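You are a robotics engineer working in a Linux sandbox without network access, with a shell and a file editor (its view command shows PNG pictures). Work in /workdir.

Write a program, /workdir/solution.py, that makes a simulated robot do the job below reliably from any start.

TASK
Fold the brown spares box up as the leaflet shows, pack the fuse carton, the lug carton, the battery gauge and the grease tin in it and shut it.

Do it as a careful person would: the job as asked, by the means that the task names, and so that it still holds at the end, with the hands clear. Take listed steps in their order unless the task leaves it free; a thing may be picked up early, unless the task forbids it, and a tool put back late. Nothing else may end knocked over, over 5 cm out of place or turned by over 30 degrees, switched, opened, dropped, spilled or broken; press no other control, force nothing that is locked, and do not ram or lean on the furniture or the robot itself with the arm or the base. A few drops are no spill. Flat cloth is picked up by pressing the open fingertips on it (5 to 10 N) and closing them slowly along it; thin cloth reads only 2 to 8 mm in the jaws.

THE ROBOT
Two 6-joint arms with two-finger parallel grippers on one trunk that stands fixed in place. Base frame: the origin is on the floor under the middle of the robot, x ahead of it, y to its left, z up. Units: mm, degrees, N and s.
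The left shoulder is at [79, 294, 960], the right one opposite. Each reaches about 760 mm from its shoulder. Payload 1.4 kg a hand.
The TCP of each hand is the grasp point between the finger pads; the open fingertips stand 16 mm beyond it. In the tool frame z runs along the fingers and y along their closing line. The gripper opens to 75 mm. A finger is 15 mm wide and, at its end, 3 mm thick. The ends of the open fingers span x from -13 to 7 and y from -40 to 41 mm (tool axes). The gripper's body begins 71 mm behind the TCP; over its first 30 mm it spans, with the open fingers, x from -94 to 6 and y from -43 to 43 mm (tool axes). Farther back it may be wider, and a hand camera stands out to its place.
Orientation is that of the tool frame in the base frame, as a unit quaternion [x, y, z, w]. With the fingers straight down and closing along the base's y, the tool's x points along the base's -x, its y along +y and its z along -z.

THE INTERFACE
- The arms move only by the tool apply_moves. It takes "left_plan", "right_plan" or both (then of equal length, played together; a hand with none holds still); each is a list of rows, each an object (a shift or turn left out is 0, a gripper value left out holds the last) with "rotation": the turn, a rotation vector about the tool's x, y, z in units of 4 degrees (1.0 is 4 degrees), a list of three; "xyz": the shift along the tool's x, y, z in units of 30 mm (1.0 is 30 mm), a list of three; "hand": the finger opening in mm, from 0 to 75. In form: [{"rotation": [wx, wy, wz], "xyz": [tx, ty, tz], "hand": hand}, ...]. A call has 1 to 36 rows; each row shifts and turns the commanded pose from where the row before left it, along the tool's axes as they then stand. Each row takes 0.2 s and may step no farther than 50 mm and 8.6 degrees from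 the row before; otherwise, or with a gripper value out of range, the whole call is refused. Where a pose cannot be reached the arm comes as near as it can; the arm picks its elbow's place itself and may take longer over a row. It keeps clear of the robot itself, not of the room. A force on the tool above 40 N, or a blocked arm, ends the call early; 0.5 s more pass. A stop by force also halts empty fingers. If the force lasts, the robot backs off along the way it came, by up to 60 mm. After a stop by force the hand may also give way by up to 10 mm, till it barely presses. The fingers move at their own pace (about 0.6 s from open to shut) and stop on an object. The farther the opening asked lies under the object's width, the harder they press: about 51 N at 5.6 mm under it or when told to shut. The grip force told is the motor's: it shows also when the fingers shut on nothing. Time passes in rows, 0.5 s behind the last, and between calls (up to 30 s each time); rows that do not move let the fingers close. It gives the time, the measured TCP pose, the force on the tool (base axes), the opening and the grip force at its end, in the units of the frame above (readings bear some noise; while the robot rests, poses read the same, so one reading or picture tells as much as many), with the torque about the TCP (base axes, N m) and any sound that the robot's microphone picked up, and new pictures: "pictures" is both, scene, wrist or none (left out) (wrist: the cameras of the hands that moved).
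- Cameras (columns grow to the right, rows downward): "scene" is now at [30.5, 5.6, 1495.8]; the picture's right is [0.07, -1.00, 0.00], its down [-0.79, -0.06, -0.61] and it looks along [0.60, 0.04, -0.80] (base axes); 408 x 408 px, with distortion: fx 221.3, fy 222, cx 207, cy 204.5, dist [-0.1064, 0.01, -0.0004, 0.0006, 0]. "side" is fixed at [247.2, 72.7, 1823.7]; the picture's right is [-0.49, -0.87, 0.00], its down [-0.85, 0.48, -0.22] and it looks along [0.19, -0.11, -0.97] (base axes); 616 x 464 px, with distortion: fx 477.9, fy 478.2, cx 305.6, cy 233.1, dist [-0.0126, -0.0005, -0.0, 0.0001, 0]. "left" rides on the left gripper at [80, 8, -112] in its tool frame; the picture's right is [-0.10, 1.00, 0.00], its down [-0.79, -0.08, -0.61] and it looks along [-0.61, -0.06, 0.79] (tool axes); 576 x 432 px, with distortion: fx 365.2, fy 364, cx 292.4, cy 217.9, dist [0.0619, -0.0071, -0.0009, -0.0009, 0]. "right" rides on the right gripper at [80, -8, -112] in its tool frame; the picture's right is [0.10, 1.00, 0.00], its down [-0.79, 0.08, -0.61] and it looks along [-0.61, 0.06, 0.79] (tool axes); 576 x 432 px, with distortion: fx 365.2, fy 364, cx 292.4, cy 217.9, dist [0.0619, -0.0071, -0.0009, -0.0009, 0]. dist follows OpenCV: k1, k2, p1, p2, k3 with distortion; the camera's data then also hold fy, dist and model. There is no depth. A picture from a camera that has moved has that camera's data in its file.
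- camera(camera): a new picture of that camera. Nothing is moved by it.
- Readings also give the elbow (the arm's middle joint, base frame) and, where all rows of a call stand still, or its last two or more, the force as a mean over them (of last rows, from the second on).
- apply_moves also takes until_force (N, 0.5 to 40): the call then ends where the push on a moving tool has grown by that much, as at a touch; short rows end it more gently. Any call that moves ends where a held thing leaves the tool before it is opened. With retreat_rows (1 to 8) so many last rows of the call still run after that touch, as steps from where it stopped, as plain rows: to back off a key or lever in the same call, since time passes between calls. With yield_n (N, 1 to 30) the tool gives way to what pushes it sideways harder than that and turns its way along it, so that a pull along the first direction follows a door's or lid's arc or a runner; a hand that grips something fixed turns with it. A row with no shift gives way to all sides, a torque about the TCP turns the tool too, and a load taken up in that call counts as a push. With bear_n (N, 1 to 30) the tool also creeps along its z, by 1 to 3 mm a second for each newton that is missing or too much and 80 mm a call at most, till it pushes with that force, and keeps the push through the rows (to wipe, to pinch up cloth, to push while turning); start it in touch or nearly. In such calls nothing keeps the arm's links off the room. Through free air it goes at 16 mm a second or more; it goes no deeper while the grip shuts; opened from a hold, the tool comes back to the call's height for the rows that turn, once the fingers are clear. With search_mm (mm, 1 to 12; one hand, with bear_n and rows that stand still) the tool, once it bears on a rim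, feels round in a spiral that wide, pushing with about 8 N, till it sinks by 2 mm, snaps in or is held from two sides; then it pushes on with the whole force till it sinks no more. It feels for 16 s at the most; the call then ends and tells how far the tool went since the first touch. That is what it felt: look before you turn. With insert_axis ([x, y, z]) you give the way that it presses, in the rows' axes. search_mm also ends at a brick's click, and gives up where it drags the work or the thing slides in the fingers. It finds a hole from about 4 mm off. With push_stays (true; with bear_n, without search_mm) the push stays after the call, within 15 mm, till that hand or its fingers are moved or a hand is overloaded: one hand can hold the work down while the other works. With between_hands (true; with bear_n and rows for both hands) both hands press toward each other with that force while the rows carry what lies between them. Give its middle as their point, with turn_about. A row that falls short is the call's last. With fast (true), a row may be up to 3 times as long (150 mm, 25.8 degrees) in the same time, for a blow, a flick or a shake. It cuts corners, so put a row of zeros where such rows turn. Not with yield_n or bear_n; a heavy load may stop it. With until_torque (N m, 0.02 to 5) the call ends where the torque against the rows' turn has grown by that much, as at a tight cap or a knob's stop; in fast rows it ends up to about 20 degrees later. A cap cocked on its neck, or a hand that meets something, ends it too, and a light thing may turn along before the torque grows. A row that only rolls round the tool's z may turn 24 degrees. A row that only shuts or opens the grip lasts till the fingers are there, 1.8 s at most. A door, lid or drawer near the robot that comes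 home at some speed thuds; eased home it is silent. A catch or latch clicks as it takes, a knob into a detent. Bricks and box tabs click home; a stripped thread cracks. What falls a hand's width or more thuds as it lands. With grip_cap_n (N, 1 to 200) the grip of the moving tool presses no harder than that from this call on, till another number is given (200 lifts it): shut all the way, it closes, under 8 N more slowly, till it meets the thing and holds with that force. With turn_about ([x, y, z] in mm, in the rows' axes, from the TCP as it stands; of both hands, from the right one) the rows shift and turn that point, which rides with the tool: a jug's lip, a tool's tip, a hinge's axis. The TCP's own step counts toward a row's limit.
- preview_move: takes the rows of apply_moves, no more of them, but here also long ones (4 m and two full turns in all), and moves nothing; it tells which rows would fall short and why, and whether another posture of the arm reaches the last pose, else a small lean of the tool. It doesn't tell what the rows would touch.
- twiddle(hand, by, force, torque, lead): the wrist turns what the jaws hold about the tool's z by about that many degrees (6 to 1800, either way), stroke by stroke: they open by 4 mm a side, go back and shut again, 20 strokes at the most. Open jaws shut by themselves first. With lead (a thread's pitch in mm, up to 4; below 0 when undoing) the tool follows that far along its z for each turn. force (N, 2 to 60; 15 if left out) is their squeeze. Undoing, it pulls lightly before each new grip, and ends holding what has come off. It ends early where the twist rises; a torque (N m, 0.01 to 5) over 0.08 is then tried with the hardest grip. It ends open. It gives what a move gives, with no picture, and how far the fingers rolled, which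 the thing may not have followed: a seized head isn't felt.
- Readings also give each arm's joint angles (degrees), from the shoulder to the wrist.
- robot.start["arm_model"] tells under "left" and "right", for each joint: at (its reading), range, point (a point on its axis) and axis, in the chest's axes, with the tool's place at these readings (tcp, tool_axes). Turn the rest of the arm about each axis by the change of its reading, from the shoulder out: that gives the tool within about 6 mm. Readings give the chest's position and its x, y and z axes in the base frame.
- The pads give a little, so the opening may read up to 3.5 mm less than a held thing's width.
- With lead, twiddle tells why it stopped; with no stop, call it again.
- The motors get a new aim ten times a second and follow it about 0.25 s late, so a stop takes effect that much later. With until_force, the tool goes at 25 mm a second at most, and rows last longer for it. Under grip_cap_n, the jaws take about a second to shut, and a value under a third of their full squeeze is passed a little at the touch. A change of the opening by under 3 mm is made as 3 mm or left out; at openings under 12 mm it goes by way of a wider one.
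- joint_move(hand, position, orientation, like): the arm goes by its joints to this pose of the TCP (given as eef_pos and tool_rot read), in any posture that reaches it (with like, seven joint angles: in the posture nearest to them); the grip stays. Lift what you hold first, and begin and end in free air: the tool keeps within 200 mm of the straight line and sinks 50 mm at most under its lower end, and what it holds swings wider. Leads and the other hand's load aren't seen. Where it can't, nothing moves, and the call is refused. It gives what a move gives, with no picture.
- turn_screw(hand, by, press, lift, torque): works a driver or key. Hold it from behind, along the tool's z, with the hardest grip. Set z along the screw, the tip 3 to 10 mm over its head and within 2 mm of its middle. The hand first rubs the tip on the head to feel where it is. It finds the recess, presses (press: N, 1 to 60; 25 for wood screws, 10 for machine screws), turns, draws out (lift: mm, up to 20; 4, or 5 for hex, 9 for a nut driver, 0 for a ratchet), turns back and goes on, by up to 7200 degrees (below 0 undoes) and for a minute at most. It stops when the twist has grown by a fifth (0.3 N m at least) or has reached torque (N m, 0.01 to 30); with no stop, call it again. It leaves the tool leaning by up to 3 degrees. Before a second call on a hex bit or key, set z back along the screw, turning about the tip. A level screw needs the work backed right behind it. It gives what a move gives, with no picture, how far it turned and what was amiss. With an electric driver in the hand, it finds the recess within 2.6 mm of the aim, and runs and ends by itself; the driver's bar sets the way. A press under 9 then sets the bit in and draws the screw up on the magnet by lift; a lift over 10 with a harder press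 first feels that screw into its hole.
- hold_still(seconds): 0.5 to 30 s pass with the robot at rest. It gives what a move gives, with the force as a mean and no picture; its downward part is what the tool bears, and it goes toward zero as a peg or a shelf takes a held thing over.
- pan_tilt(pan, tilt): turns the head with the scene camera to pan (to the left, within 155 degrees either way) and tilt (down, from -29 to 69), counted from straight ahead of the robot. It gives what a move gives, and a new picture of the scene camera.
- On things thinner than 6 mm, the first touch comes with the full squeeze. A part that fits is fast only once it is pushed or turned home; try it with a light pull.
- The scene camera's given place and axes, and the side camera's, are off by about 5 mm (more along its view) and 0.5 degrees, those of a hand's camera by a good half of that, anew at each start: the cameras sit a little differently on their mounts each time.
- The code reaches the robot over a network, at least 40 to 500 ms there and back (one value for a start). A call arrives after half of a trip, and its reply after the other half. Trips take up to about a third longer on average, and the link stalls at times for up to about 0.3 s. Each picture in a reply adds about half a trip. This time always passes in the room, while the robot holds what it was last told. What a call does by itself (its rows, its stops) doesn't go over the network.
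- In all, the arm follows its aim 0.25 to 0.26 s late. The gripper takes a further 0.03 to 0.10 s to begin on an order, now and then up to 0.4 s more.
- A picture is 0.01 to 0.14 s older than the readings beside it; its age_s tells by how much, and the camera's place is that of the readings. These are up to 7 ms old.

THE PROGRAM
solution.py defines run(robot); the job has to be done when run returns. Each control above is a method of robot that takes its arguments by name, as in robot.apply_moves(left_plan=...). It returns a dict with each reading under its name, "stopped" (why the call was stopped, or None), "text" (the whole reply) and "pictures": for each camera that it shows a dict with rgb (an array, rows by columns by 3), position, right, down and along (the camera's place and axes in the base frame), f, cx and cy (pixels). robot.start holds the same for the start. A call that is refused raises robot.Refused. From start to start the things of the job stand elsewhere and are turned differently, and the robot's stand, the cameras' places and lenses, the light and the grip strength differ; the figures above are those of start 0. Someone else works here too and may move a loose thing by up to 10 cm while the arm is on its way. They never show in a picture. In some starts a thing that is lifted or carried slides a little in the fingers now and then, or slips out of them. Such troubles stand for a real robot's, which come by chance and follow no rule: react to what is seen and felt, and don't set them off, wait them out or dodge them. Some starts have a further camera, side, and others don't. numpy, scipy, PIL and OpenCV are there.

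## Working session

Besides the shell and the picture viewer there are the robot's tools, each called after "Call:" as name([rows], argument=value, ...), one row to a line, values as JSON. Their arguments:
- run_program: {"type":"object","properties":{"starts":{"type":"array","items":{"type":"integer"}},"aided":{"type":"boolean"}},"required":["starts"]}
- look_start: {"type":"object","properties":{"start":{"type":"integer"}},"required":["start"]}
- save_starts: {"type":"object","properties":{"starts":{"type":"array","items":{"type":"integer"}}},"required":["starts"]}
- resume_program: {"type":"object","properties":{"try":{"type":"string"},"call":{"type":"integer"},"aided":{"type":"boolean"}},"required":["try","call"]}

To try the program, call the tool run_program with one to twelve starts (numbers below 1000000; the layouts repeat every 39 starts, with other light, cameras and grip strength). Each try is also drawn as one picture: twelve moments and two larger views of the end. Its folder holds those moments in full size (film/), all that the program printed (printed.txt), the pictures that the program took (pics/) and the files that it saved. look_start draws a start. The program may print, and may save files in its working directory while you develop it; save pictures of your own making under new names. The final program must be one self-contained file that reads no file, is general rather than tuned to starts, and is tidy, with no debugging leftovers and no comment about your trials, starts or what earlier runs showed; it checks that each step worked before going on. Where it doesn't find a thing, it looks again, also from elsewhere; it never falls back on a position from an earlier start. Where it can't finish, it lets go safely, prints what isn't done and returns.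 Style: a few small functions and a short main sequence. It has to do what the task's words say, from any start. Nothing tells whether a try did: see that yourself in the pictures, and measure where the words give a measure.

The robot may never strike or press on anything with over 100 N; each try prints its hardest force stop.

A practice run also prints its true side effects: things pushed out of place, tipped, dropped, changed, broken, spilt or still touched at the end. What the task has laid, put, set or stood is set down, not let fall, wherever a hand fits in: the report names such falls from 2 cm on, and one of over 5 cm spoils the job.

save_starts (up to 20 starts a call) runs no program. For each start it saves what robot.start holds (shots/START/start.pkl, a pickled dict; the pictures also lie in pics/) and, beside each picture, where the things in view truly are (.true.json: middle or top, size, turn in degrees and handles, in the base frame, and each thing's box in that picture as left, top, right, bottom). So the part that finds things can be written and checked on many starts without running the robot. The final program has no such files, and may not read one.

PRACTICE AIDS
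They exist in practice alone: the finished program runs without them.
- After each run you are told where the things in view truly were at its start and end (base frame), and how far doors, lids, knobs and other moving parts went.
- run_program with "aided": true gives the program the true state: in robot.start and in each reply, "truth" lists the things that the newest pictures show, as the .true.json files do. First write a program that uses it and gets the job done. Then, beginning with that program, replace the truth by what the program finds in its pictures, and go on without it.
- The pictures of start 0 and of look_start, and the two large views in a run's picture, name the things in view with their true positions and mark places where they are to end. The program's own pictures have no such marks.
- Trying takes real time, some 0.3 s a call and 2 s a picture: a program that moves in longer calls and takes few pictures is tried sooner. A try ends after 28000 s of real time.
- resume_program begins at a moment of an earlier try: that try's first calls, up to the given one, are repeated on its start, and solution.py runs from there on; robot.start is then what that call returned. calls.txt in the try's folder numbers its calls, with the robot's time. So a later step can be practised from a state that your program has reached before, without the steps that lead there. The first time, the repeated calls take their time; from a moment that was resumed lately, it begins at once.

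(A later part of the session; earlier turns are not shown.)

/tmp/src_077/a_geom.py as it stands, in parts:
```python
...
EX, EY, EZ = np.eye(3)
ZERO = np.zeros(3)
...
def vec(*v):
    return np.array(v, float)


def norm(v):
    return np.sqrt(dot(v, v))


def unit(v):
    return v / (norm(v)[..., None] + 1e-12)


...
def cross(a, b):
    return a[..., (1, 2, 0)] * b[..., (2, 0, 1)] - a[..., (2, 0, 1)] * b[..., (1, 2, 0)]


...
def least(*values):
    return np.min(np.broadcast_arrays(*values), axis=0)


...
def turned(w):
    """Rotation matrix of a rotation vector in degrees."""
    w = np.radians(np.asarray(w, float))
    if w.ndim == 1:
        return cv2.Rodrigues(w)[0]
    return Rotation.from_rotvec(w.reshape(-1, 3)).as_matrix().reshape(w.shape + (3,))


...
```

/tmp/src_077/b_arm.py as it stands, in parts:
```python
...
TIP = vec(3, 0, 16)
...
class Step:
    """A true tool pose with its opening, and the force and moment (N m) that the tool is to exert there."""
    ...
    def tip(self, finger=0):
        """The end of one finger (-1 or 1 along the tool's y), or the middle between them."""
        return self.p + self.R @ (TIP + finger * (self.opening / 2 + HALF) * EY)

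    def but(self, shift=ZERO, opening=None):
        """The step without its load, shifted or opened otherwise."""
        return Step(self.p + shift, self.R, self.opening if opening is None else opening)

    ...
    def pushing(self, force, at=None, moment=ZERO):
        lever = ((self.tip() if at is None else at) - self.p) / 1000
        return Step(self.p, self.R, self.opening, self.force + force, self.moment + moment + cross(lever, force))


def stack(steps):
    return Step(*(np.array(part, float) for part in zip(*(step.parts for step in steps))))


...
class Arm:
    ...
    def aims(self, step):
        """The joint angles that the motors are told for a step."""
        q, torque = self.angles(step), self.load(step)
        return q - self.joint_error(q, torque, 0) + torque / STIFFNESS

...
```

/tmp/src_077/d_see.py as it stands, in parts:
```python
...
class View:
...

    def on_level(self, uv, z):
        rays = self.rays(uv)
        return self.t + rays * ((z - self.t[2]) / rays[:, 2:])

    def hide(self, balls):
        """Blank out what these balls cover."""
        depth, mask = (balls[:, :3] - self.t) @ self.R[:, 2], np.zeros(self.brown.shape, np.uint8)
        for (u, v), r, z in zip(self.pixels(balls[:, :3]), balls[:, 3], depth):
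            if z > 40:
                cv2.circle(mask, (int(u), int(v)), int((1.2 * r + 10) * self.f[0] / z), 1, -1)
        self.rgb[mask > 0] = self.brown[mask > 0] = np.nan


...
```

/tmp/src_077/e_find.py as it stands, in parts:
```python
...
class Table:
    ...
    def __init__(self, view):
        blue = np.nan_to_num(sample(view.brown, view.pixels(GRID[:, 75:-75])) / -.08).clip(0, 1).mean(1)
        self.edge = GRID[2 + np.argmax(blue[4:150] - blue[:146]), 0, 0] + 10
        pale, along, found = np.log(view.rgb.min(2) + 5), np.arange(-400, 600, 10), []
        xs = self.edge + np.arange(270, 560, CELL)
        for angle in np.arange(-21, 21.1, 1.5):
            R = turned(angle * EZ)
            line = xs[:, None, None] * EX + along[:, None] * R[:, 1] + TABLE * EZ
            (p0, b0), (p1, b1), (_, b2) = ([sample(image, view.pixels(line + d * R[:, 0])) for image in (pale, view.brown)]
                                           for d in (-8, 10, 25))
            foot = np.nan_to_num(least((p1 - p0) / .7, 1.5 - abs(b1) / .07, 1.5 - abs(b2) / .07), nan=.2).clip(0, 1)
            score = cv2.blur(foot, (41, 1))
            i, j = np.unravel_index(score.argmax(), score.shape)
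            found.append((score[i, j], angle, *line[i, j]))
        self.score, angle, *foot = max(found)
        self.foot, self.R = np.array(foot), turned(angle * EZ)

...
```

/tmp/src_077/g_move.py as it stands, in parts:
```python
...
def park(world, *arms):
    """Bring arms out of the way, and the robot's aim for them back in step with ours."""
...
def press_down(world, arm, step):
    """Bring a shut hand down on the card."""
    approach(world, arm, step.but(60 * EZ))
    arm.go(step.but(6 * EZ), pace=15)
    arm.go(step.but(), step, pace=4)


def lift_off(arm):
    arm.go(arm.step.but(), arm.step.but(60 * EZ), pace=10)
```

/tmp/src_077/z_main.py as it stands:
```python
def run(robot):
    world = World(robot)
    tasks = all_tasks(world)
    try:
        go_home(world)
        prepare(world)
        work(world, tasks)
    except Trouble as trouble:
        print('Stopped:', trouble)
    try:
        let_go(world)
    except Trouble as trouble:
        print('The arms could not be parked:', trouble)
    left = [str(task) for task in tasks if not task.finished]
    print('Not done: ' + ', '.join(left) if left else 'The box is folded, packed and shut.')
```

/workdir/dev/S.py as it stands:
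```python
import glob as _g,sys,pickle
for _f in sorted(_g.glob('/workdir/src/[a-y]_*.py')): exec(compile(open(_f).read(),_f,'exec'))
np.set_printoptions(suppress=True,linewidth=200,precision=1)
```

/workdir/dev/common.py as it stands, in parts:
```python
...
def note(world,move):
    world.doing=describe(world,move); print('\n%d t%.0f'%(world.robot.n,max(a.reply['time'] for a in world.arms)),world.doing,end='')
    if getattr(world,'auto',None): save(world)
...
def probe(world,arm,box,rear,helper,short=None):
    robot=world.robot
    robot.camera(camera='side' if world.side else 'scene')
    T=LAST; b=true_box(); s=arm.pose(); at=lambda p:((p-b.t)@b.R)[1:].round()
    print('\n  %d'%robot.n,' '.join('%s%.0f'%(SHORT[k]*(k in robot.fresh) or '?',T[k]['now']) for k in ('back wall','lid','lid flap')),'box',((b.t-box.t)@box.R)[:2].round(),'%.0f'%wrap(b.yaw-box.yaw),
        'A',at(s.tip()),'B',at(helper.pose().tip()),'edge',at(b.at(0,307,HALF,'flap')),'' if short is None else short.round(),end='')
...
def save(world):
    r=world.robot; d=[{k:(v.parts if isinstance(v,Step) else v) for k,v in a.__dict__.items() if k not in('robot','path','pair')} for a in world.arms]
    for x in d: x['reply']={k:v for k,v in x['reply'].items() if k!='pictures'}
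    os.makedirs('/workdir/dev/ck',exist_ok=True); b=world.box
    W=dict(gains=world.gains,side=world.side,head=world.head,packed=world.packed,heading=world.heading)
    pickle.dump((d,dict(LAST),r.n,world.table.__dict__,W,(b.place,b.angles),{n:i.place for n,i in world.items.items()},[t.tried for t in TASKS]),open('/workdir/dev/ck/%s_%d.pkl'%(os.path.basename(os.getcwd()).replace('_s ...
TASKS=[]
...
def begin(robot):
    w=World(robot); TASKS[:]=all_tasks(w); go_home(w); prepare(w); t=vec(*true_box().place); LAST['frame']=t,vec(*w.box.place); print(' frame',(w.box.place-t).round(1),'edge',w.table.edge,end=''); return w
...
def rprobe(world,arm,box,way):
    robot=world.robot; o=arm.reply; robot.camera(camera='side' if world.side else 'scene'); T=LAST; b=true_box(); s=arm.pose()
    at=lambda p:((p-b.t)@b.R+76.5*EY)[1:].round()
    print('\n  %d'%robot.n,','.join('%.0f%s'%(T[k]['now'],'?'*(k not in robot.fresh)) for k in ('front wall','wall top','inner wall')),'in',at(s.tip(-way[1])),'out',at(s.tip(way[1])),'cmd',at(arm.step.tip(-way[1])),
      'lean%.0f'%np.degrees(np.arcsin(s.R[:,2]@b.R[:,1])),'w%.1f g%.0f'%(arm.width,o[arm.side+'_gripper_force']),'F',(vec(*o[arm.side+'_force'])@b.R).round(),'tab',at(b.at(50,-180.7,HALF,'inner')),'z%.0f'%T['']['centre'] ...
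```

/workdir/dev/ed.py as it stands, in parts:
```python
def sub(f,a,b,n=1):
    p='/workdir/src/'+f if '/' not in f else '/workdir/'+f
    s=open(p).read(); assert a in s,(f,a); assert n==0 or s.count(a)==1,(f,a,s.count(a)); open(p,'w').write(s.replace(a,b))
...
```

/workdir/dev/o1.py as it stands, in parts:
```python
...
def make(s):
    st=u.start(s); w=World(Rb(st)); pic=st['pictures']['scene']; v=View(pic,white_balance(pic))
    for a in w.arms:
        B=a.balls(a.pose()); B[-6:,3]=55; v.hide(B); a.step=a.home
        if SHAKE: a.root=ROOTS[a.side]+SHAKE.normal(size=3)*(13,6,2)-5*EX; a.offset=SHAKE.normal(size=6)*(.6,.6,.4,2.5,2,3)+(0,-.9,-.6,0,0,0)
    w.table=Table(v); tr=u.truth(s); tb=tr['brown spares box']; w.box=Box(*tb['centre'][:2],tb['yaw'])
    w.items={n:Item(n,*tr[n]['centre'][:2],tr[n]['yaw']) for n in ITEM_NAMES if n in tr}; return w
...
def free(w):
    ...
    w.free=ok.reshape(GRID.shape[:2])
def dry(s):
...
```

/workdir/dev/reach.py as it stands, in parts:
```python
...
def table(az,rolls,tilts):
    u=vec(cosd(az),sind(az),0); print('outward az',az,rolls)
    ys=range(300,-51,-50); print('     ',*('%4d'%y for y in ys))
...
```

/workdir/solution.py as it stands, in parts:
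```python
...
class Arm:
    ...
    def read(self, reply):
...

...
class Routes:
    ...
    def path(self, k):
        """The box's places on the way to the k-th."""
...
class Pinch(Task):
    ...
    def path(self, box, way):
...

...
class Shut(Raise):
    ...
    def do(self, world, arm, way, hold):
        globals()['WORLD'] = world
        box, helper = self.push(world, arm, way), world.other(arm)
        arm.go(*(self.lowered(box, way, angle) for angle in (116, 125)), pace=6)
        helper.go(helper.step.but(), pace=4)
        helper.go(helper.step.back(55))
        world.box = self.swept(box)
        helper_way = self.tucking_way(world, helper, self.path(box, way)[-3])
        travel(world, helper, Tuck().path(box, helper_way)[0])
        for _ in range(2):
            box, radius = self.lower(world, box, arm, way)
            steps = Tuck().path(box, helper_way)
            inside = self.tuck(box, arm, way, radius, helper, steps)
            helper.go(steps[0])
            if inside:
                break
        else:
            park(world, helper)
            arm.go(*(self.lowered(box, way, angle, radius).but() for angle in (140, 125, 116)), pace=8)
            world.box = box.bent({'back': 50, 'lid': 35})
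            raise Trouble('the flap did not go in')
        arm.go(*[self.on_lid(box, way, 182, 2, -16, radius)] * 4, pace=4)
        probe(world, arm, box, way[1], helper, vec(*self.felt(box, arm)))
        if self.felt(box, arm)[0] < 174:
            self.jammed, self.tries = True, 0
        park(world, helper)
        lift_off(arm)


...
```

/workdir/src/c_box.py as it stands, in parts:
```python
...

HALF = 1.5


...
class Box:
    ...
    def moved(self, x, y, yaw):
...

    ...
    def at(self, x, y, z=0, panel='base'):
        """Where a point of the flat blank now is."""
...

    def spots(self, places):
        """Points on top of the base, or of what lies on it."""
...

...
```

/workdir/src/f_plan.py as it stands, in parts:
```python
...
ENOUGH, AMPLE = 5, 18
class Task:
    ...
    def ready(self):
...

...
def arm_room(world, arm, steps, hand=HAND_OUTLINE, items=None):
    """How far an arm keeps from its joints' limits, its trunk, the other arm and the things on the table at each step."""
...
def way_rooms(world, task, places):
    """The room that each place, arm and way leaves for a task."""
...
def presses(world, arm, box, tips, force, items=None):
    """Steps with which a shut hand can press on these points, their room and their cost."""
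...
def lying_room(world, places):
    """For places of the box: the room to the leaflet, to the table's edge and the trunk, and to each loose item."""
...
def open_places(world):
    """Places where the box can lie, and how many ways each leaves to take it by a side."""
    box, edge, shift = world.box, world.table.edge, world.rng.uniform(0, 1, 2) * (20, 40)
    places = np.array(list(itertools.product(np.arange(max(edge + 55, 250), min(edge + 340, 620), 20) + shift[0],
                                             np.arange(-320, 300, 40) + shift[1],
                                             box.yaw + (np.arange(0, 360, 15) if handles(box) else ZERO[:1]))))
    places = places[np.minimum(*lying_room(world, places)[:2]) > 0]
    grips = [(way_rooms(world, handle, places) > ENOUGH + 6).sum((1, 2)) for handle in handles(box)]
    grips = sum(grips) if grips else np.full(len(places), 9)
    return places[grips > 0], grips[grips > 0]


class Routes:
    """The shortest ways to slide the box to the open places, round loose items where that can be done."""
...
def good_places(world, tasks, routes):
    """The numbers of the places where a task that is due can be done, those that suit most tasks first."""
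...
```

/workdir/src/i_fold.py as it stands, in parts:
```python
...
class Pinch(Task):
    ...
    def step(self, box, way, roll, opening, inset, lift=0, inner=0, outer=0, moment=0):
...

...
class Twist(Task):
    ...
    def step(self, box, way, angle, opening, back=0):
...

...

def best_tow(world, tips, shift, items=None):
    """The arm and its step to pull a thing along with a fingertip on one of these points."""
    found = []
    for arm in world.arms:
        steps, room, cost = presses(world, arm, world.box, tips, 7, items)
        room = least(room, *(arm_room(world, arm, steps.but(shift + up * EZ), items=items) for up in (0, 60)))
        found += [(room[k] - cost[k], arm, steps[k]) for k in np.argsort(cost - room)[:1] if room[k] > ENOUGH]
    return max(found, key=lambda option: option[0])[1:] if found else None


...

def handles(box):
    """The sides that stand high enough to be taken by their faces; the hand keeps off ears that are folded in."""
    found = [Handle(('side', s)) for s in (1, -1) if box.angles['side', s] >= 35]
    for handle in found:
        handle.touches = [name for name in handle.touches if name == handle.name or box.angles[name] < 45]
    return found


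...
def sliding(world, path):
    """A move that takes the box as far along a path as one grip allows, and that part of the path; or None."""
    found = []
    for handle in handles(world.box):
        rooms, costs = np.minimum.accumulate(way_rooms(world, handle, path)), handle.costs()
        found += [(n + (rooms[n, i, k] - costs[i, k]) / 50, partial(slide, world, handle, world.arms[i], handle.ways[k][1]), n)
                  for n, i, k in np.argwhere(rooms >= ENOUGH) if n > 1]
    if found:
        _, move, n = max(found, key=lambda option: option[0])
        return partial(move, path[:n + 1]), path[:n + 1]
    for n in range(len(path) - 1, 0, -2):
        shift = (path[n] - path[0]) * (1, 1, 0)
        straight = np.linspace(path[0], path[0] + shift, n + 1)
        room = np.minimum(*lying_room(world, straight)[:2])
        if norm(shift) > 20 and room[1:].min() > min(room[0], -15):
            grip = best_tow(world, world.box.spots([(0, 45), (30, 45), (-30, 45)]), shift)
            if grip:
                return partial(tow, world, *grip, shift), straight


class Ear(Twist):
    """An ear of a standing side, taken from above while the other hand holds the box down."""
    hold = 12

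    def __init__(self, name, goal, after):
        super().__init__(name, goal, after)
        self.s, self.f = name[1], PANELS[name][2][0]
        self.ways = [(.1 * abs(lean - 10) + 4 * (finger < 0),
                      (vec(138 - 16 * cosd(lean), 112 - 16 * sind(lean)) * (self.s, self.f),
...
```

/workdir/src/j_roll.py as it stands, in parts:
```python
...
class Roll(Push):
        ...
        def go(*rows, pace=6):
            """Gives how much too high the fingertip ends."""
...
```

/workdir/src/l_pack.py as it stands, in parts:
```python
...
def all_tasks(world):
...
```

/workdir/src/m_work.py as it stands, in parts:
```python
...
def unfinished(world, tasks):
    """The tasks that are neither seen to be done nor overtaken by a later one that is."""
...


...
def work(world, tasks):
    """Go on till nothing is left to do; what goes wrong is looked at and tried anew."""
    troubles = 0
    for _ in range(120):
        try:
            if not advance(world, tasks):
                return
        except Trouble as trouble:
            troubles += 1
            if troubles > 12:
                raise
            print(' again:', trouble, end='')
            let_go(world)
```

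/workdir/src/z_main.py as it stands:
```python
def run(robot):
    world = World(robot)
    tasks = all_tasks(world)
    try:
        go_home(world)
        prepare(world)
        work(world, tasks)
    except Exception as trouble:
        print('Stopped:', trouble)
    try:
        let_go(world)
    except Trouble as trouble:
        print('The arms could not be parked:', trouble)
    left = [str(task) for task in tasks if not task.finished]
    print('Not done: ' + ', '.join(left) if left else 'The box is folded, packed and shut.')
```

```bash
cd /workdir; cp -r src /tmp/src_088; cat dev/ed.py; cat > /tmp/e1.py <<'EOF'
import sys,re; sys.path.insert(0,'/workdir/dev'); from ed import *
import glob
for f in glob.glob('/workdir/src/*.py'):
    L=open(f).read().split('\n'); out=[]
    for l in L:
        s=l.strip()
        if s.startswith(('probe(','rprobe(','note(',"globals()['WORLD']")) or (s.startswith("print(' ") and "again" not in s):
            if '#DEV' not in l: l+='  #DEV'
        out.append(l)
    open(f,'w').write('\n'.join(out))
sub('m_work.py',"print(' again:', trouble, end='')","print('Trying again:', trouble)")
EOF
python3 /tmp/e1.py; grep -n '#DEV' src/*.py | cut -c1-110; grep -n 'print' src/*.py | grep -v DEV
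cat > dev/build.py <<'EOF'
import glob,sys
parts=[open(f).read().strip('\n') for f in sorted(glob.glob('/workdir/src/[a-y]_*.py'))]
dev=len(sys.argv)>1
parts+=[open(f).read().strip('\n') for f in (['/workdir/dev/common.py',sys.argv[1]] if dev else ['/workdir/src/z_main.py'])]
text='\n\n\n'.join(parts)+'\n'
if dev: text=text.replace("print('Trying again:', trouble)","print(' again:', trouble, end='')")
else: text=''.join(l for l in text.splitlines(True) if '#DEV' not in l)
open('/workdir/solution.py','w').write(text)
EOF
python3 dev/build.py; python3 -m pyflakes solution.py 2>&1 | head; cat dev/mock.py; wc solution.py
```

```text
def sub(f,a,b,n=1):
    p='/workdir/src/'+f if '/' not in f else '/workdir/'+f
    s=open(p).read(); assert a in s,(f,a); assert n==0 or s.count(a)==1,(f,a,s.count(a)); open(p,'w').write(s.replace(a,b))
def cut(f,a,b,new):
    p='/workdir/src/'+f if '/' not in f else '/workdir/'+f
    s=open(p).read(); i=s.index(a); j=s.index(b,i) if b else len(s); open(p,'w').write(s[:i]+new+s[j:])
src/i_fold.py:68:        print(' w%.0f>%.0f d%.0f>%.0f' % (width, arm.width, d, inset()), end='')  #DEV
src/i_fold.py:205:        print(' s%.0f/%.0f' % (norm(arm.pose().tip() - arm.step.tip()), norm(turn_of(arm.pos
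src/j_roll.py:85:            rprobe(world, arm, box, way)  #DEV
src/j_roll.py:279:            probe(world, arm, box, way[1], world.other(arm), vec(angle, radius))  #DEV
src/j_roll.py:296:            probe(WORLD, arm, box, way[1], helper, np.r_[short, slid, high, force])  #DEV
src/j_roll.py:318:        globals()['WORLD'] = world  #DEV
src/j_roll.py:339:        probe(world, arm, box, way[1], helper, vec(*self.felt(box, arm)))  #DEV
src/l_pack.py:44:    print(' v%.0f' % (arm.pose().p[2] - arm.step.p[2]), end='')  #DEV
src/l_pack.py:127:        print(' packed', ((seen.place - place.place) @ world.box.R).round(), '%.2f' % fit, e
src/m_work.py:75:        print(' look_at', (seen.place - item.place).round(), seen.floor, '%.2f' % fit, end=''
src/m_work.py:162:    note(world, move)  #DEV
src/m_work.py:178:            print('Trying again:', trouble)
src/z_main.py:9:        print('Stopped:', trouble)
src/z_main.py:13:        print('The arms could not be parked:', trouble)
src/z_main.py:15:    print('Not done: ' + ', '.join(left) if left else 'The box is folded, packed and shut.')
python3.13: No module named pyflakes
# smoke test: an ideal robot, no physics
import sys
src=open('o1.py').read().split("if __name__")[0]; exec(src)
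class Mock:
    class Refused(Exception): pass
    def __init__(s,st):
        s.start={**st,'text':''}; s.n=0; s.t=0; s.P={k:(vec(*st[k+'_eef_pos']),Rotation.from_quat(st[k+'_tool_rot']).as_matrix()) for k in ROOTS}; s.w={k:75. for k in ROOTS}; s.thick=3
    def reply(s):
        s.n+=1; o=dict(stopped=None,text='click',time=s.t)
        for k,(p,R) in s.P.items(): o[k+'_eef_pos']=p; o[k+'_tool_rot']=Rotation.from_matrix(R).as_quat(); o[k+'_gripper_width']=max(s.w[k],s.thick)
        return o
    def apply_moves(s,**kw):
        for k in ROOTS:
            for r in kw.get(k+'_plan',[]):
                p,R=s.P[k]; k3=1+2*kw['fast']; assert norm(vec(*r['xyz']))*30<=50*k3 and norm(vec(*r.get('rotation',ZERO)))*4<=8.6*k3; s.P[k]=p+R@vec(*r['xyz'])*30,R@turned(4*vec(*r.get('rotation',ZERO))); s.w[k]=r.get('hand',s.w[k]); assert 0<=s.w[k]<=75
        s.t+=.2*max(len(kw.get(k+'_plan',[])) for k in ROOTS)+.7; return s.reply()
    def hold_still(s,seconds): s.t+=seconds; return s.reply()
    def joint_move(s,hand,position,orientation): return s.reply()
    def camera(s,camera): return dict(pictures={camera:s.start['pictures'][camera]})
def smoke(st):
    w0=make(st); w=World(Mock(u.start(st))); w.table,w.box,w.items=w0.table,w0.box,w0.items; w.gains=1; go_home(w)
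    w.look=lambda arm:w.box; w.look_at=lambda arm,item:item
    globals()['check_grip']=lambda *a:None; globals()['probe']=lambda *a:None; globals()['rprobe']=lambda *a:None
    tasks=all_tasks(w); Arm.pose=lambda s:s.step.but()
    for it in range(60):
        P=unfinished(w,tasks)
        if not P: break
        free(w); m=next(filter(None,moves(w,P)),None); f,a=m.func,m.args
        try: m()
        except Trouble as e: print(describe(w,m),e); let_go(w)
        if f is perform and isinstance(a[1],Pack): w.packed.add(a[1].name)
        if f is perform and isinstance(a[1],Pinch): w.box=w.box.bent({a[1].name:a[1].goal+3})
        if f is set_aside: w.items[a[3].name]=a[3]
        if f is tow:
            if a[2].tip()[2]>TABLE+10: i=min(w.items.values(),key=lambda i:norm(i.place[:2]-a[2].tip()[:2])); w.items[i.name]=Item(i.name,*(i.place+a[3]))
            else: w.box=w.box.moved(*(vec(*w.box.place)+a[3]))
    print(st,'left',len(P),'t',round(w.robot.t),'calls',w.robot.n)
for st in sys.argv[1:]: smoke(int(st))
  2260  14249 108133 solution.py
```

```bash
cd /workdir; cat > dev/lint.py <<'EOF'
import ast,builtins,re,collections
src=open('/workdir/solution.py').read(); t=ast.parse(src)
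loads=collections.Counter(); stores=set()
for n in ast.walk(t):
    if isinstance(n,ast.Name): (stores.add(n.id) if not isinstance(n.ctx,ast.Load) else loads.update([n.id]))
    if isinstance(n,ast.Attribute) and isinstance(n.ctx,ast.Load): loads.update(['.'+n.attr])
    if isinstance(n,(ast.FunctionDef,ast.ClassDef)): stores.add(n.name)
    if isinstance(n,ast.arg): stores.add(n.arg)
    if isinstance(n,ast.alias): stores.add((n.asname or n.name).split('.')[0])
    if isinstance(n,ast.ExceptHandler) and n.name: stores.add(n.name)
print('undefined',[k for k in loads if k[0]!='.' and k not in stores and not hasattr(builtins,k)])
print('unused',[k for k in stores if not loads[k] and not loads['.'+k] and k[0]!='_'])
print('attrs',{n.attr for n in ast.walk(t) if isinstance(n,ast.Attribute) and not isinstance(n.ctx,ast.Load) and not loads['.'+n.attr]})
for f in ast.walk(t):
    if isinstance(f,ast.FunctionDef):
        L={n.id for n in ast.walk(f) if isinstance(n,ast.Name) and isinstance(n.ctx,ast.Load)}
        S={n.id for n in ast.walk(f) if isinstance(n,ast.Name) and not isinstance(n.ctx,ast.Load)}
        if S-L-{'_'}: print(f.name,S-L-{'_'})
print('long',[(i+1,len(l)) for i,l in enumerate(src.split('\n')) if len(l)>130])
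EOF
python3 dev/lint.py; cd dev; OMP_NUM_THREADS=1 timeout 500 python3 mock.py 0; cd ..; python3 dev/build.py; grep -c DEV solution.py; cat /tmp/o1a.txt | tail -4; tail -3 /tmp/o1b.txt
```

```text
undefined []
unused ['b0', 'on_level', 'run']
attrs {'reply'}
__init__ {'b0'}
long [(1664, 133)]
 w3>3 d5>5 s0/0 s0/0 s0/0 s0/0 s0/0 s0/0 s0/0 s0/0 s0/0 s0/0 s0/0 s0/0 s0/0 s0/0 s0/0 s0/0 s0/0 s0/0 s0/0 w3>3 d5>5 s0/0 s0/0 s0/0 s0/0 s0/0 s0/0 s0/0 s0/0 s0/0 w3>3 d9>9 w3>3 d10>10 w3>3 d15>15 s0/0 s0/0 s0/0 s0/0 s0/0 s0/0 s0/0 w3>3 d15>15 s0/0 s0/0 s0/0 s0/0 s0/0 s0/0 s0/0 s0/0 s0/0 v0 v0 v0 packed [-26. -25.  11.] 0.13 v0 v0 v0 packed [ 30.  22. -21.] -0.03 v0 v0 v0 packed [-30. -27. -29.] 0.30 v0 v0 v0 packed [-29. -13.   0.] 0.300 left 0 t 1198 calls 397
0
15 e326 72s nd7 (bat 416,-448)TPW..PWEE.eeTRPPW.P.WLUKK(lug 416,416).KKS
16 e290 153s nd9 (fus 480,448)(bat 448,-448)TPW.PWeE..e.ET.RPPW.PW.LUKK.KKS
17 e370 151s nd13 TPW.PWE.e.eE.TRP.PW.P..WT(bat 448,-448)TT.LUKK(lug 448,416)KKS
18 e278 83s nd7 (lug 416,448)TPW.PWE.ee.ETRPPW.PW.LUKK.KKS
33 e326 52s nd6 (fus 416,448)(lug 512,384)TPW.PWE..eeETRPPW.P.WLUKKKKS
34 e234 90s nd8 TP.W.P.WeE.e.ETRPPW.PW.LUKKKKS
35 e362 1s nd0  FAIL lifting the right side
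```

```bash
cd /workdir; cat > /tmp/e2.py <<'EOF'
import sys,re; sys.path.insert(0,'/workdir/dev'); from ed import *
cut('d_see.py',"    def on_level(self","    def hide(","")
sub('e_find.py',"(p0, b0), (p1, b1), (_, b2)","(p0, _), (p1, b1), (_, b2)")
EOF
python3 /tmp/e2.py; grep -n on_level dev/*.py | head -3; cat dev/o1.py; cd dev; OMP_NUM_THREADS=1 timeout 550 python3 o1.py 35 14
```

```text
dev/v8.py:4:    v=View(u.load(f),a.gains); c=v.on_level([uv],TABLE+h+19)[0]; it,fit=Item(n,c[0]+5,c[1]-5,yaw,TABLE+h).fitted(v,16,15); print(it.place-(*c[:2],yaw),fit)
# offline dry run of the planner on the saved layouts
exec(open('S.py').read()); import u,time
exec(open('common.py').read())
class Rb:
    def __init__(s,st): s.start={**st,'text':''}
SHAKE=None
def make(s):
    st=u.start(s); w=World(Rb(st)); pic=st['pictures']['scene']; v=View(pic,white_balance(pic))
    for a in w.arms:
        B=a.balls(a.pose()); B[-6:,3]=55; v.hide(B); a.step=a.home
        if SHAKE: a.root=ROOTS[a.side]+SHAKE.normal(size=3)*(13,6,2)-5*EX; a.offset=SHAKE.normal(size=6)*(.6,.6,.4,2.5,2,3)+(0,-.9,-.6,0,0,0)
    w.table=Table(v); tr=u.truth(s); tb=tr['brown spares box']; w.box=Box(*tb['centre'][:2],tb['yaw'])
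    w.items={n:Item(n,*tr[n]['centre'][:2],tr[n]['yaw']) for n in ITEM_NAMES if n in tr}; return w
def effect(t,way,rng=np.random.default_rng(0)):
    if isinstance(t,Pinch): return {t.name:t.goal+5}
    if isinstance(t,Wall):
        return {t.name:rng.uniform(88,94),**({(e,t.name[1]):-30 for e in('front ear','back ear')} if t.name[0]=='side' else {})}
    if isinstance(t,Ear): return {t.name:rng.uniform(81,92)}
    if isinstance(t,Roll): return dict(front=90,top=81,inner=98)
    if isinstance(t,Lift): return dict(back=19,flap=46)
    if isinstance(t,Shut): return dict(back=88,lid=92,flap=87)
    if isinstance(t,Raise): return dict(back=40,lid=7)
    t.world.packed.add(t.name); del t.world.items[t.name]; return {}
def free(w):
    g=GRID.reshape(-1,3); ok=(w.box.gap(with_radii(g,48)[:,None])>0)&(abs(g[:,1])<480)&(g[:,0]>np.where(abs(g[:,1])>350,max(400,w.table.edge+58),w.table.edge+58))&w.table.before_leaflet(g+60*EX)
    w.free=ok.reshape(GRID.shape[:2])
def dry(s):
    globals()['SHAKE']=np.random.default_rng(s); w=make(s%39); log=[]; t0=time.time(); rng=np.random.default_rng(s); nd=0; tasks=all_tasks(w)
    try:
        for it in range(N):
            P=unfinished(w,tasks)
            if not P: break
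            free(w); m=next(filter(None,moves(w,P)),None)
            if not m: raise Trouble(str(P[0]))
            f,a=m.func,m.args
            if f is perform:
                t=a[1]; way=t.ways[a[3]][1]; log.append({Raise:'U',Pack:'K'}.get(type(t),type(t).__name__[0]) if not(isinstance(t,Ear) and way[2]*t.s*t.f<0) else 'e'); w.box=w.box.bent(effect(t,way))
            elif f is set_aside: w.items[a[3].name]=a[3]; log.append('(%s %d,%d)'%(a[3].name[:3],a[3].x,a[3].y))
            elif f is tow and a[2].tip()[2]>TABLE+10:
                it=min(w.items.values(),key=lambda i:norm(i.place[:2]-a[2].tip()[:2])); w.items[it.name]=Item(it.name,*(it.place+a[3])); log.append('(TOW %s %d,%d)'%(it.name[:3],it.x,it.y))
            else:
                nd+=1; p=a[-1][-1] if f is slide else vec(*w.box.place)+a[3]; log.append(('T' if f is tow else '.')+('[%d,%d,%d]'%tuple(p) if V else ''))
                w.box=w.box.moved(*(p+rng.normal(size=3)*(4,4,1.5)))
        else: log.append('LOOP')
    except Trouble as e: log.append(' FAIL '+str(e)[:30])
    globals()['W']=w
    print(s,'e%d'%w.table.edge,'%.0fs'%(time.time()-t0),'nd%d'%nd,''.join(log),flush=True)
N=50; V=len(sys.argv)<5
if __name__=='__main__':
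    for s in map(int,sys.argv[1:]): dry(s)
35 e362 1s nd0  FAIL lifting the right side
14 e190 92s nd6 (bat 416,-448)T[342,10,143]PPW.[366,-98,11]WE.[366,-43,-9]eeETRPPPW.[260,-82,-37]WL.[306,0,-9]UKKKK.[307,1,5]S
```

```bash
cd /workdir/dev; cat > /tmp/d35.py <<'EOF'
import sys; sys.argv=['x']
exec(open('o1.py').read().split("if __name__")[0])
globals()['SHAKE']=np.random.default_rng(35); w=make(35); tasks=all_tasks(w); P=unfinished(w,tasks); free(w)
print(w.box.place,w.table.edge,w.table.foot,{n:i.place for n,i in w.items.items()})
r=Routes(w); print(len(r.places),np.isfinite(r.far).sum())
print(r.places[:12])
due=[t for t in P if t.ready()]
for t in due: print(t, way_rooms(w,t,vec(*w.box.place)[None]).max(), way_rooms(w,t,r.places).max())
print(lying_room(w,vec(*w.box.place)[None]))
print(list(itertools.islice(good_places(w,P,r),5)))
EOF
OMP_NUM_THREADS=1 python3 /tmp/d35.py; ls /workdir/shots/35/pics; cat S.py | head
```

```text
000_left.json
000_left.png
000_left.true.json
000_right.json
000_right.png
000_right.true.json
000_scene.json
000_scene.png
000_scene.true.json
000_side.json
000_side.png
000_side.true.json
import glob as _g,sys,pickle
for _f in sorted(_g.glob('/workdir/src/[a-y]_*.py')): exec(compile(open(_f).read(),_f,'exec'))
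np.set_printoptions(suppress=True,linewidth=200,precision=1)Traceback (most recent call last):
  File "/tmp/d35.py", line 2, in <module>
    exec(open('o1.py').read().split("if __name__")[0])
    ~~~~^^^^^^^^^^^^^^^^^^^^^^^^^^^^^^^^^^^^^^^^^^^^^^
  File "<string>", line 2, in <module>
ModuleNotFoundError: No module named 'u'
```

Call:
look_start(start=35)

```text
time: 0.0
left_eef_pos: [255.2, 469.0, 1013.7]
left_tool_rot: [-0.002, 1.0, 0.007, -0.001]
left_force: [-0.3, -0.4, -0.1]
left_ft_torque: [0.02, 0.02, -0.01]
left_gripper_width: 75.1
left_gripper_force: 0.1
left_joint angles: [-34.9, 4.6, 0.0, 92.2, 82.9, 90.7, -34.7]
left_elbow: [94.0, 323.1, 1223.0]
right_eef_pos: [334.7, -513.8, 952.5]
right_tool_rot: [0.003, 1.0, -0.009, -0.001]
right_force: [0.0, -0.4, 0.5]
right_ft_torque: [-0.01, 0.01, 0.01]
right_gripper_width: 75.1
right_gripper_force: 0.1
right_joint angles: [-33.4, 24.5, 0.0, 80.9, 74.0, 90.9, -33.2]
right_elbow: [168.0, -371.1, 1200.0]
chest position: [-0.0, -0.0, 959.9]
chest axes: [[1.0, -0.0004, 0.0], [0.0004, 1.0, 0.0], [0.0, 0.0, 1.0]]
head pan, tilt: [-0.9, 51.2]
pictures: runs/089_start35/pics/000_scene.png, runs/089_start35/pics/000_right.png, runs/089_start35/pics/000_left.png, runs/089_start35/pics/000_side.png
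```

```bash
cd /workdir/dev; PYTHONPATH=. OMP_NUM_THREADS=1 python3 /tmp/d35.py
```

```text
Traceback (most recent call last):
  File "/tmp/d35.py", line 2, in <module>
    exec(open('o1.py').read().split("if __name__")[0])
    ~~~~^^^^^^^^^^^^^^^^^^^^^^^^^^^^^^^^^^^^^^^^^^^^^^
  File "<string>", line 2, in <module>
  File "<string>", line 2, in <module>
  File "/workdir/src/a_geom.py", line 7, in <module>
    import cv2
ModuleNotFoundError: No module named 'cv2'
```

View /workdir/runs/089_start35/pics/000_scene.png

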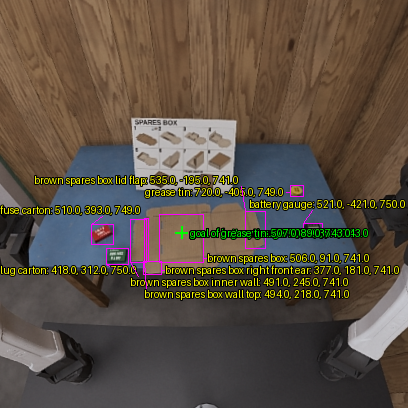

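```bash
cd /workdir/dev; cp /tmp/d35.py ./d35.py; OMP_NUM_THREADS=1 python3 d35.py
```

```text
(506.0, 91.0, -174.0) 362.0 [711.8  99.7 740. ] {'fuse carton': array([510., 393., 126.]), 'lug carton': array([418., 312., -87.]), 'battery gauge': array([ 521., -421.,   92.]), 'grease tin': array([ 720., -405., -179.])}
90 90
[[ 506.    91.  -174. ]
 [ 429.7 -309.2 -174. ]
 [ 429.7 -269.2 -174. ]
 [ 429.7 -229.2 -174. ]
 [ 429.7 -189.2 -174. ]
 [ 429.7 -149.2 -174. ]
 [ 429.7 -109.2 -174. ]
 [ 429.7  -69.2 -174. ]
 [ 429.7  -29.2 -174. ]
 [ 429.7   10.8 -174. ]
 [ 429.7   50.8 -174. ]
 [ 429.7   90.8 -174. ]]
lifting the right side -99.0 -99.0
lifting the left side -99.0 7.2497684085319065
(array([6.4]), array([89.]), array([[ 74.8,   4.4, 156.5, 174.4]]))
[]
```

```bash
cd /workdir/dev; cat >> d35.py <<'EOF'
t=due[1]; R=way_rooms(w,t,r.places); k=np.unravel_index(R.argmax(),R.shape); print(r.places[k[0]],k,t.ways[k[2]])
for x in (400,410,417,425,440):
    pl=np.array([(x,y,-174.) for y in range(-320,330,40)]); R=way_rooms(w,t,pl); print(x,R.max((1,2)).round(), np.minimum(*lying_room(w,pl)[:2]).round().min())
arm=w.arms[k[1]]; st=stack(t.path(w.box.moved(*r.places[k[0]]),t.ways[k[2]][1])); print(arm.aims(st).round(), arm_room(w,arm,st))
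for yaw in (-174,-165,-155,-145,175,165,155):
    pl=np.array([(x,y,yaw) for y in range(-320,330,40) for x in range(420,560,20)]); ok=np.minimum(*lying_room(w,pl)[:2])>0; print(yaw,[way_rooms(w,t,pl[ok]).max().round() for t in due])
EOF
OMP_NUM_THREADS=1 python3 d35.py | tail -18; grep -l TOW ../runs/*/printed.txt | tail; grep -h -A1 TOW ../runs/08*/printed.txt ../runs/07*/printed.txt| cut -c1-200 | head -20
```

```text
(array([6.4]), array([89.]), array([[ 74.8,   4.4, 156.5, 174.4]]))
[]
[ 429.7 -309.2 -174. ] (np.int64(1), np.int64(1), np.int64(2)) (2.4000000000000004, (24, 1))
400 [ 10.   9.   9.  10.  10.  10.  -0.  -2. -99.  -1.  -0.   1.  12.  11.  10.   9.   7.] -17.0
410 [  9.   8.   8.   9.   9.   1.  -1. -99. -99. -99.  -1.  -0.   1.  10.   9.   8.   6.] -7.0
417 [  9.   7.   7.   8.   7.   0.  -2. -99. -99. -99.  -2.  -1.  -0.   1.   8.   7.   6.] 0.0
425 [  8.   6.   6.   7.   1.  -1. -99. -99. -99. -99. -99.  -1.  -1.   0.   1.   5.   4.] 8.0
440 [  6.   5.   4.   2. -99. -99. -99. -99. -99. -99. -99. -99. -99.  -3.  -3. -99. -99.] 23.0
[[ -8.  67.  37.  80.   1.  75.]
 [ -8.  77.  44.  67.  -3.  75.]
 [-14.  45. 129. -22.  11.  73.]] [17.9 22.5  7.2]
-174 [np.float64(-99.0), np.float64(9.0)]
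-165 [np.float64(-99.0), np.float64(11.0)]
-155 [np.float64(-99.0), np.float64(16.0)]
-145 [np.float64(-99.0), np.float64(20.0)]
175 [np.float64(-99.0), np.float64(11.0)]
165 [np.float64(-99.0), np.float64(10.0)]
155 [np.float64(-99.0), np.float64(16.0)]
../runs/077_start48/printed.txt
../runs/077_start59/printed.txt
../runs/087_start42/printed.txt
../runs/087_start47/printed.txt
../runs/087_start49/printed.txt
../runs/087_start51/printed.txt
../runs/087_start53/printed.txt
../runs/087_start54/printed.txt
../runs/087_start55/printed.txt
../runs/087_start56/printed.txt
114 t340 TOW l [382. 107. 743.] [-45. -27.   0.] L-1,-1 [364,39,11]
124 t365 DO lifting the right side l [-24   1]  L0,1 w45>22 d-0>-3 [] {rs=5}
--
63 t156 TOW l [454. 118. 743.] [-25.  88.   0.] L0,-1 [400,153,-37]
73 t181 DO lifting the right side l [ 0 -1]  L3,1 w44>43 d-3>-2 [405,150,-37] {rs=15}
--
64 t157 TOW r [433. -71. 743.] [-79.   6.   0.] L0,1 [368,-112,-11]
74 t180 DO lifting the right side r [ 0 -1]  L0,1 w47>43 d1>-2 [374,-113,-12 rs=18]
--
64 t158 TOW r [438. -52. 743.] [-92. -20.   0.] L0,0 [373,-26,161]
74 t184 DO lifting the left side r [24 -1]  L-1,1 w44>0 d-1>-4 [] {ls=15}
--
87 t243 TOW l [369.  42. 743.] [-21. -24.   0.] L-1,0 [390,67,143]
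97 t271 DO lifting the right side r [-24   1]  L1,-3 w46>43 d-2>-2 [387,72,143 rs=17]
--
93 t243 TOW l [489. 179. 743.] [-56. -49.   0.] L-1,-1 [425,180,-154]
103 t264 DO lifting the left side l [0 1]  L0,-2 w50>41 d2>-3 [ls=18] {ls=14}
--
85 t228 TOW l [513.  52. 743.] [-151.  -77.   -0.] L2,1 [380,-48,-6]
95 t254 DO lifting the right side r [24 -1]  L2,2 w37>5 d-5>-5 [375,-46,-7]
```

```bash
cd /workdir; cat > /tmp/e3.py <<'EOF'
import sys,re; sys.path.insert(0,'/workdir/dev'); from ed import *
cut('i_fold.py',"def best_tow(","def handles(",'''def towed(step, change):
    """The step without its load, its fingertip shifted over the table and the hand turned about it (x, y, yaw)."""
    R = turned(change[2] * EZ) @ step.R
    return Step(step.p + (step.R - R) @ TIP + change * (1, 1, 0), R, step.opening)


def best_tow(world, tips, change, items=None):
    """The arm and its step to pull a thing along with a fingertip on one of these points."""
    found = []
    for arm in world.arms:
        steps, room, cost = presses(world, arm, world.box, tips, 7, items)
        room = least(room, *(arm_room(world, arm, towed(steps, change).but(up * EZ), items=items) for up in (0, 60)))
        found += [(room[k] - cost[k], arm, steps[k]) for k in np.argsort(cost - room)[:1] if room[k] > ENOUGH]
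    return max(found, key=lambda option: option[0])[1:] if found else None


def tow(world, arm, step, change):
    press_down(world, arm, step)
    arm.go(*(towed(step, part * change).pushing(step.force + 3.3 * unit(change * (1, 1, 0))) for part in (.1, 1)), pace=8)
    lift_off(arm)
    park(world, arm)


def towing(world, place):
    """A move that pulls the box to a place with one fingertip, set off its middle as far as the turn needs; or None."""
    box, end = world.box, world.box.moved(*place)
    shift, turn = end.at(*MIDDLE) - box.at(*MIDDLE), end.yaw - box.yaw
    aside = np.clip(300 * turn / (norm(shift) + 1), -55, 55) * unit(cross(shift, EZ)) @ turned((box.yaw + turn / 2) * EZ)
    for spot in MIDDLE + aside[:2] + vec((0, 0), (30, 0), (-30, 0)):
        change = end.at(*spot) - box.at(*spot) + turn * EZ
        grip = best_tow(world, box.spots([spot]), change)
        if grip:
            return partial(tow, world, *grip, change)


''')
cut('i_fold.py',"    for n in range(len(path) - 1, 0, -2):","class Ear",'''    for n in range(len(path) - 1, 0, -2):
        straight = np.linspace(path[0], path[n], n + 1)
        room, shift = np.minimum(*lying_room(world, straight)[:2]), norm((path[n] - path[0])[:2])
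        move = shift > 20 and room[1:].min() > min(room[0], -15) and towing(world, path[n])
        if move:
            return move, straight


''')
sub('c_box.py',"HALF = 1.5\n","HALF, MIDDLE = 1.5, vec(0, 45)\n")
sub('f_plan.py',"box.yaw + (np.arange(0, 360, 15) if handles(box) else ZERO[:1]))))","box.yaw + (np.arange(0, 360, 15) if handles(box) else np.arange(-30, 31, 15)))))")
sub('dev/o1.py',"p=a[-1][-1] if f is slide else vec(*w.box.place)+a[3]","p=a[-1][-1] if f is slide else towend(w.box,a[2].tip(),a[3])")
sub('dev/o1.py',"def dry(s):","def towend(b,tip,ch): return (tip+ch+turned(ch[2]*EZ)@(b.t-tip))*(1,1,0)+(b.yaw+ch[2])*EZ\ndef dry(s):")
EOF
python3 /tmp/e3.py; cat > dev/t34.py <<'EOF'
def trial(robot):
    w=begin(robot); count=[0]
    def limited(world,move,f=note):
        f(world,move); count[0]+=1
        assert count[0]<7 and not isinstance(move.args[1],Wall)
    globals()['note']=limited
    try: work(w,TASKS)
    except AssertionError: pass
EOF
pkill -f o1.py; cat /tmp/o1a.txt | tail -4; tail -4 /tmp/o1b.txt; cd dev; sed -i 's/^N=50;/N=int(os.environ.get("N",50));/' o1.py; N=4 OMP_NUM_THREADS=1 timeout 550 python3 o1.py 35 14 20 & N=4 OMP_NUM_THREADS=1 timeout 550 python3 o1.py 17 8 12; wait
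```

```text
17 e370 151s nd13 TPW.PWE.e.eE.TRP.PW.P..WT(bat 448,-448)TT.LUKK(lug 448,416)KKS
18 e278 83s nd7 (lug 416,448)TPW.PWE.ee.ETRPPW.PW.LUKK.KKS
19 e222 151s nd9 (bat 512,-448)TP.W.PWE.ee.ETRPPPW.W.L.UKKKK.S
20 e322 123s nd7 TPW(fus 416,448)(gre 416,-448)..PWE.Eee.TRPPW.P.WLUK(lug 416,416)KK(bat 416,-448)KS
35 e362 1s nd0  FAIL lifting the right side
36 e222 198s nd7 TPW.PWE(gre 416,-448).Ee.eTRP.PPW.WLU(lug 416,448).KKKKS
37 e234 85s nd5 (bat 448,-448)TPPWWE(gre 544,-384).eEeTRPPPW.WL.UKKKK.S
38 e194 95s nd9 PW(gre 576,-448).PWE.e.e.ET.RPPW.PWL.UKK.KK.S
35 e362 8s nd1 (fus 544,448)(lug 448,448)T[417,120,-144]PLOOP
17 e370 11s nd2 T[437,50,-136]PW.[425,-79,-61]LOOP
8 e238 4s nd1 T[365,210,-52]PPWLOOP
14 e190 14s nd2 T[302,50,173]P.[350,80,185]WLOOP
12 e234 16s nd2 T[361,50,190]PW.[409,0,146]LOOP
20 e322 19s nd1 T[389,-29,157]PW(fus 416,448)LOOP
```

```bash
cd /workdir; python3 dev/build.py dev/t34.py
```

```text
(no output)
```

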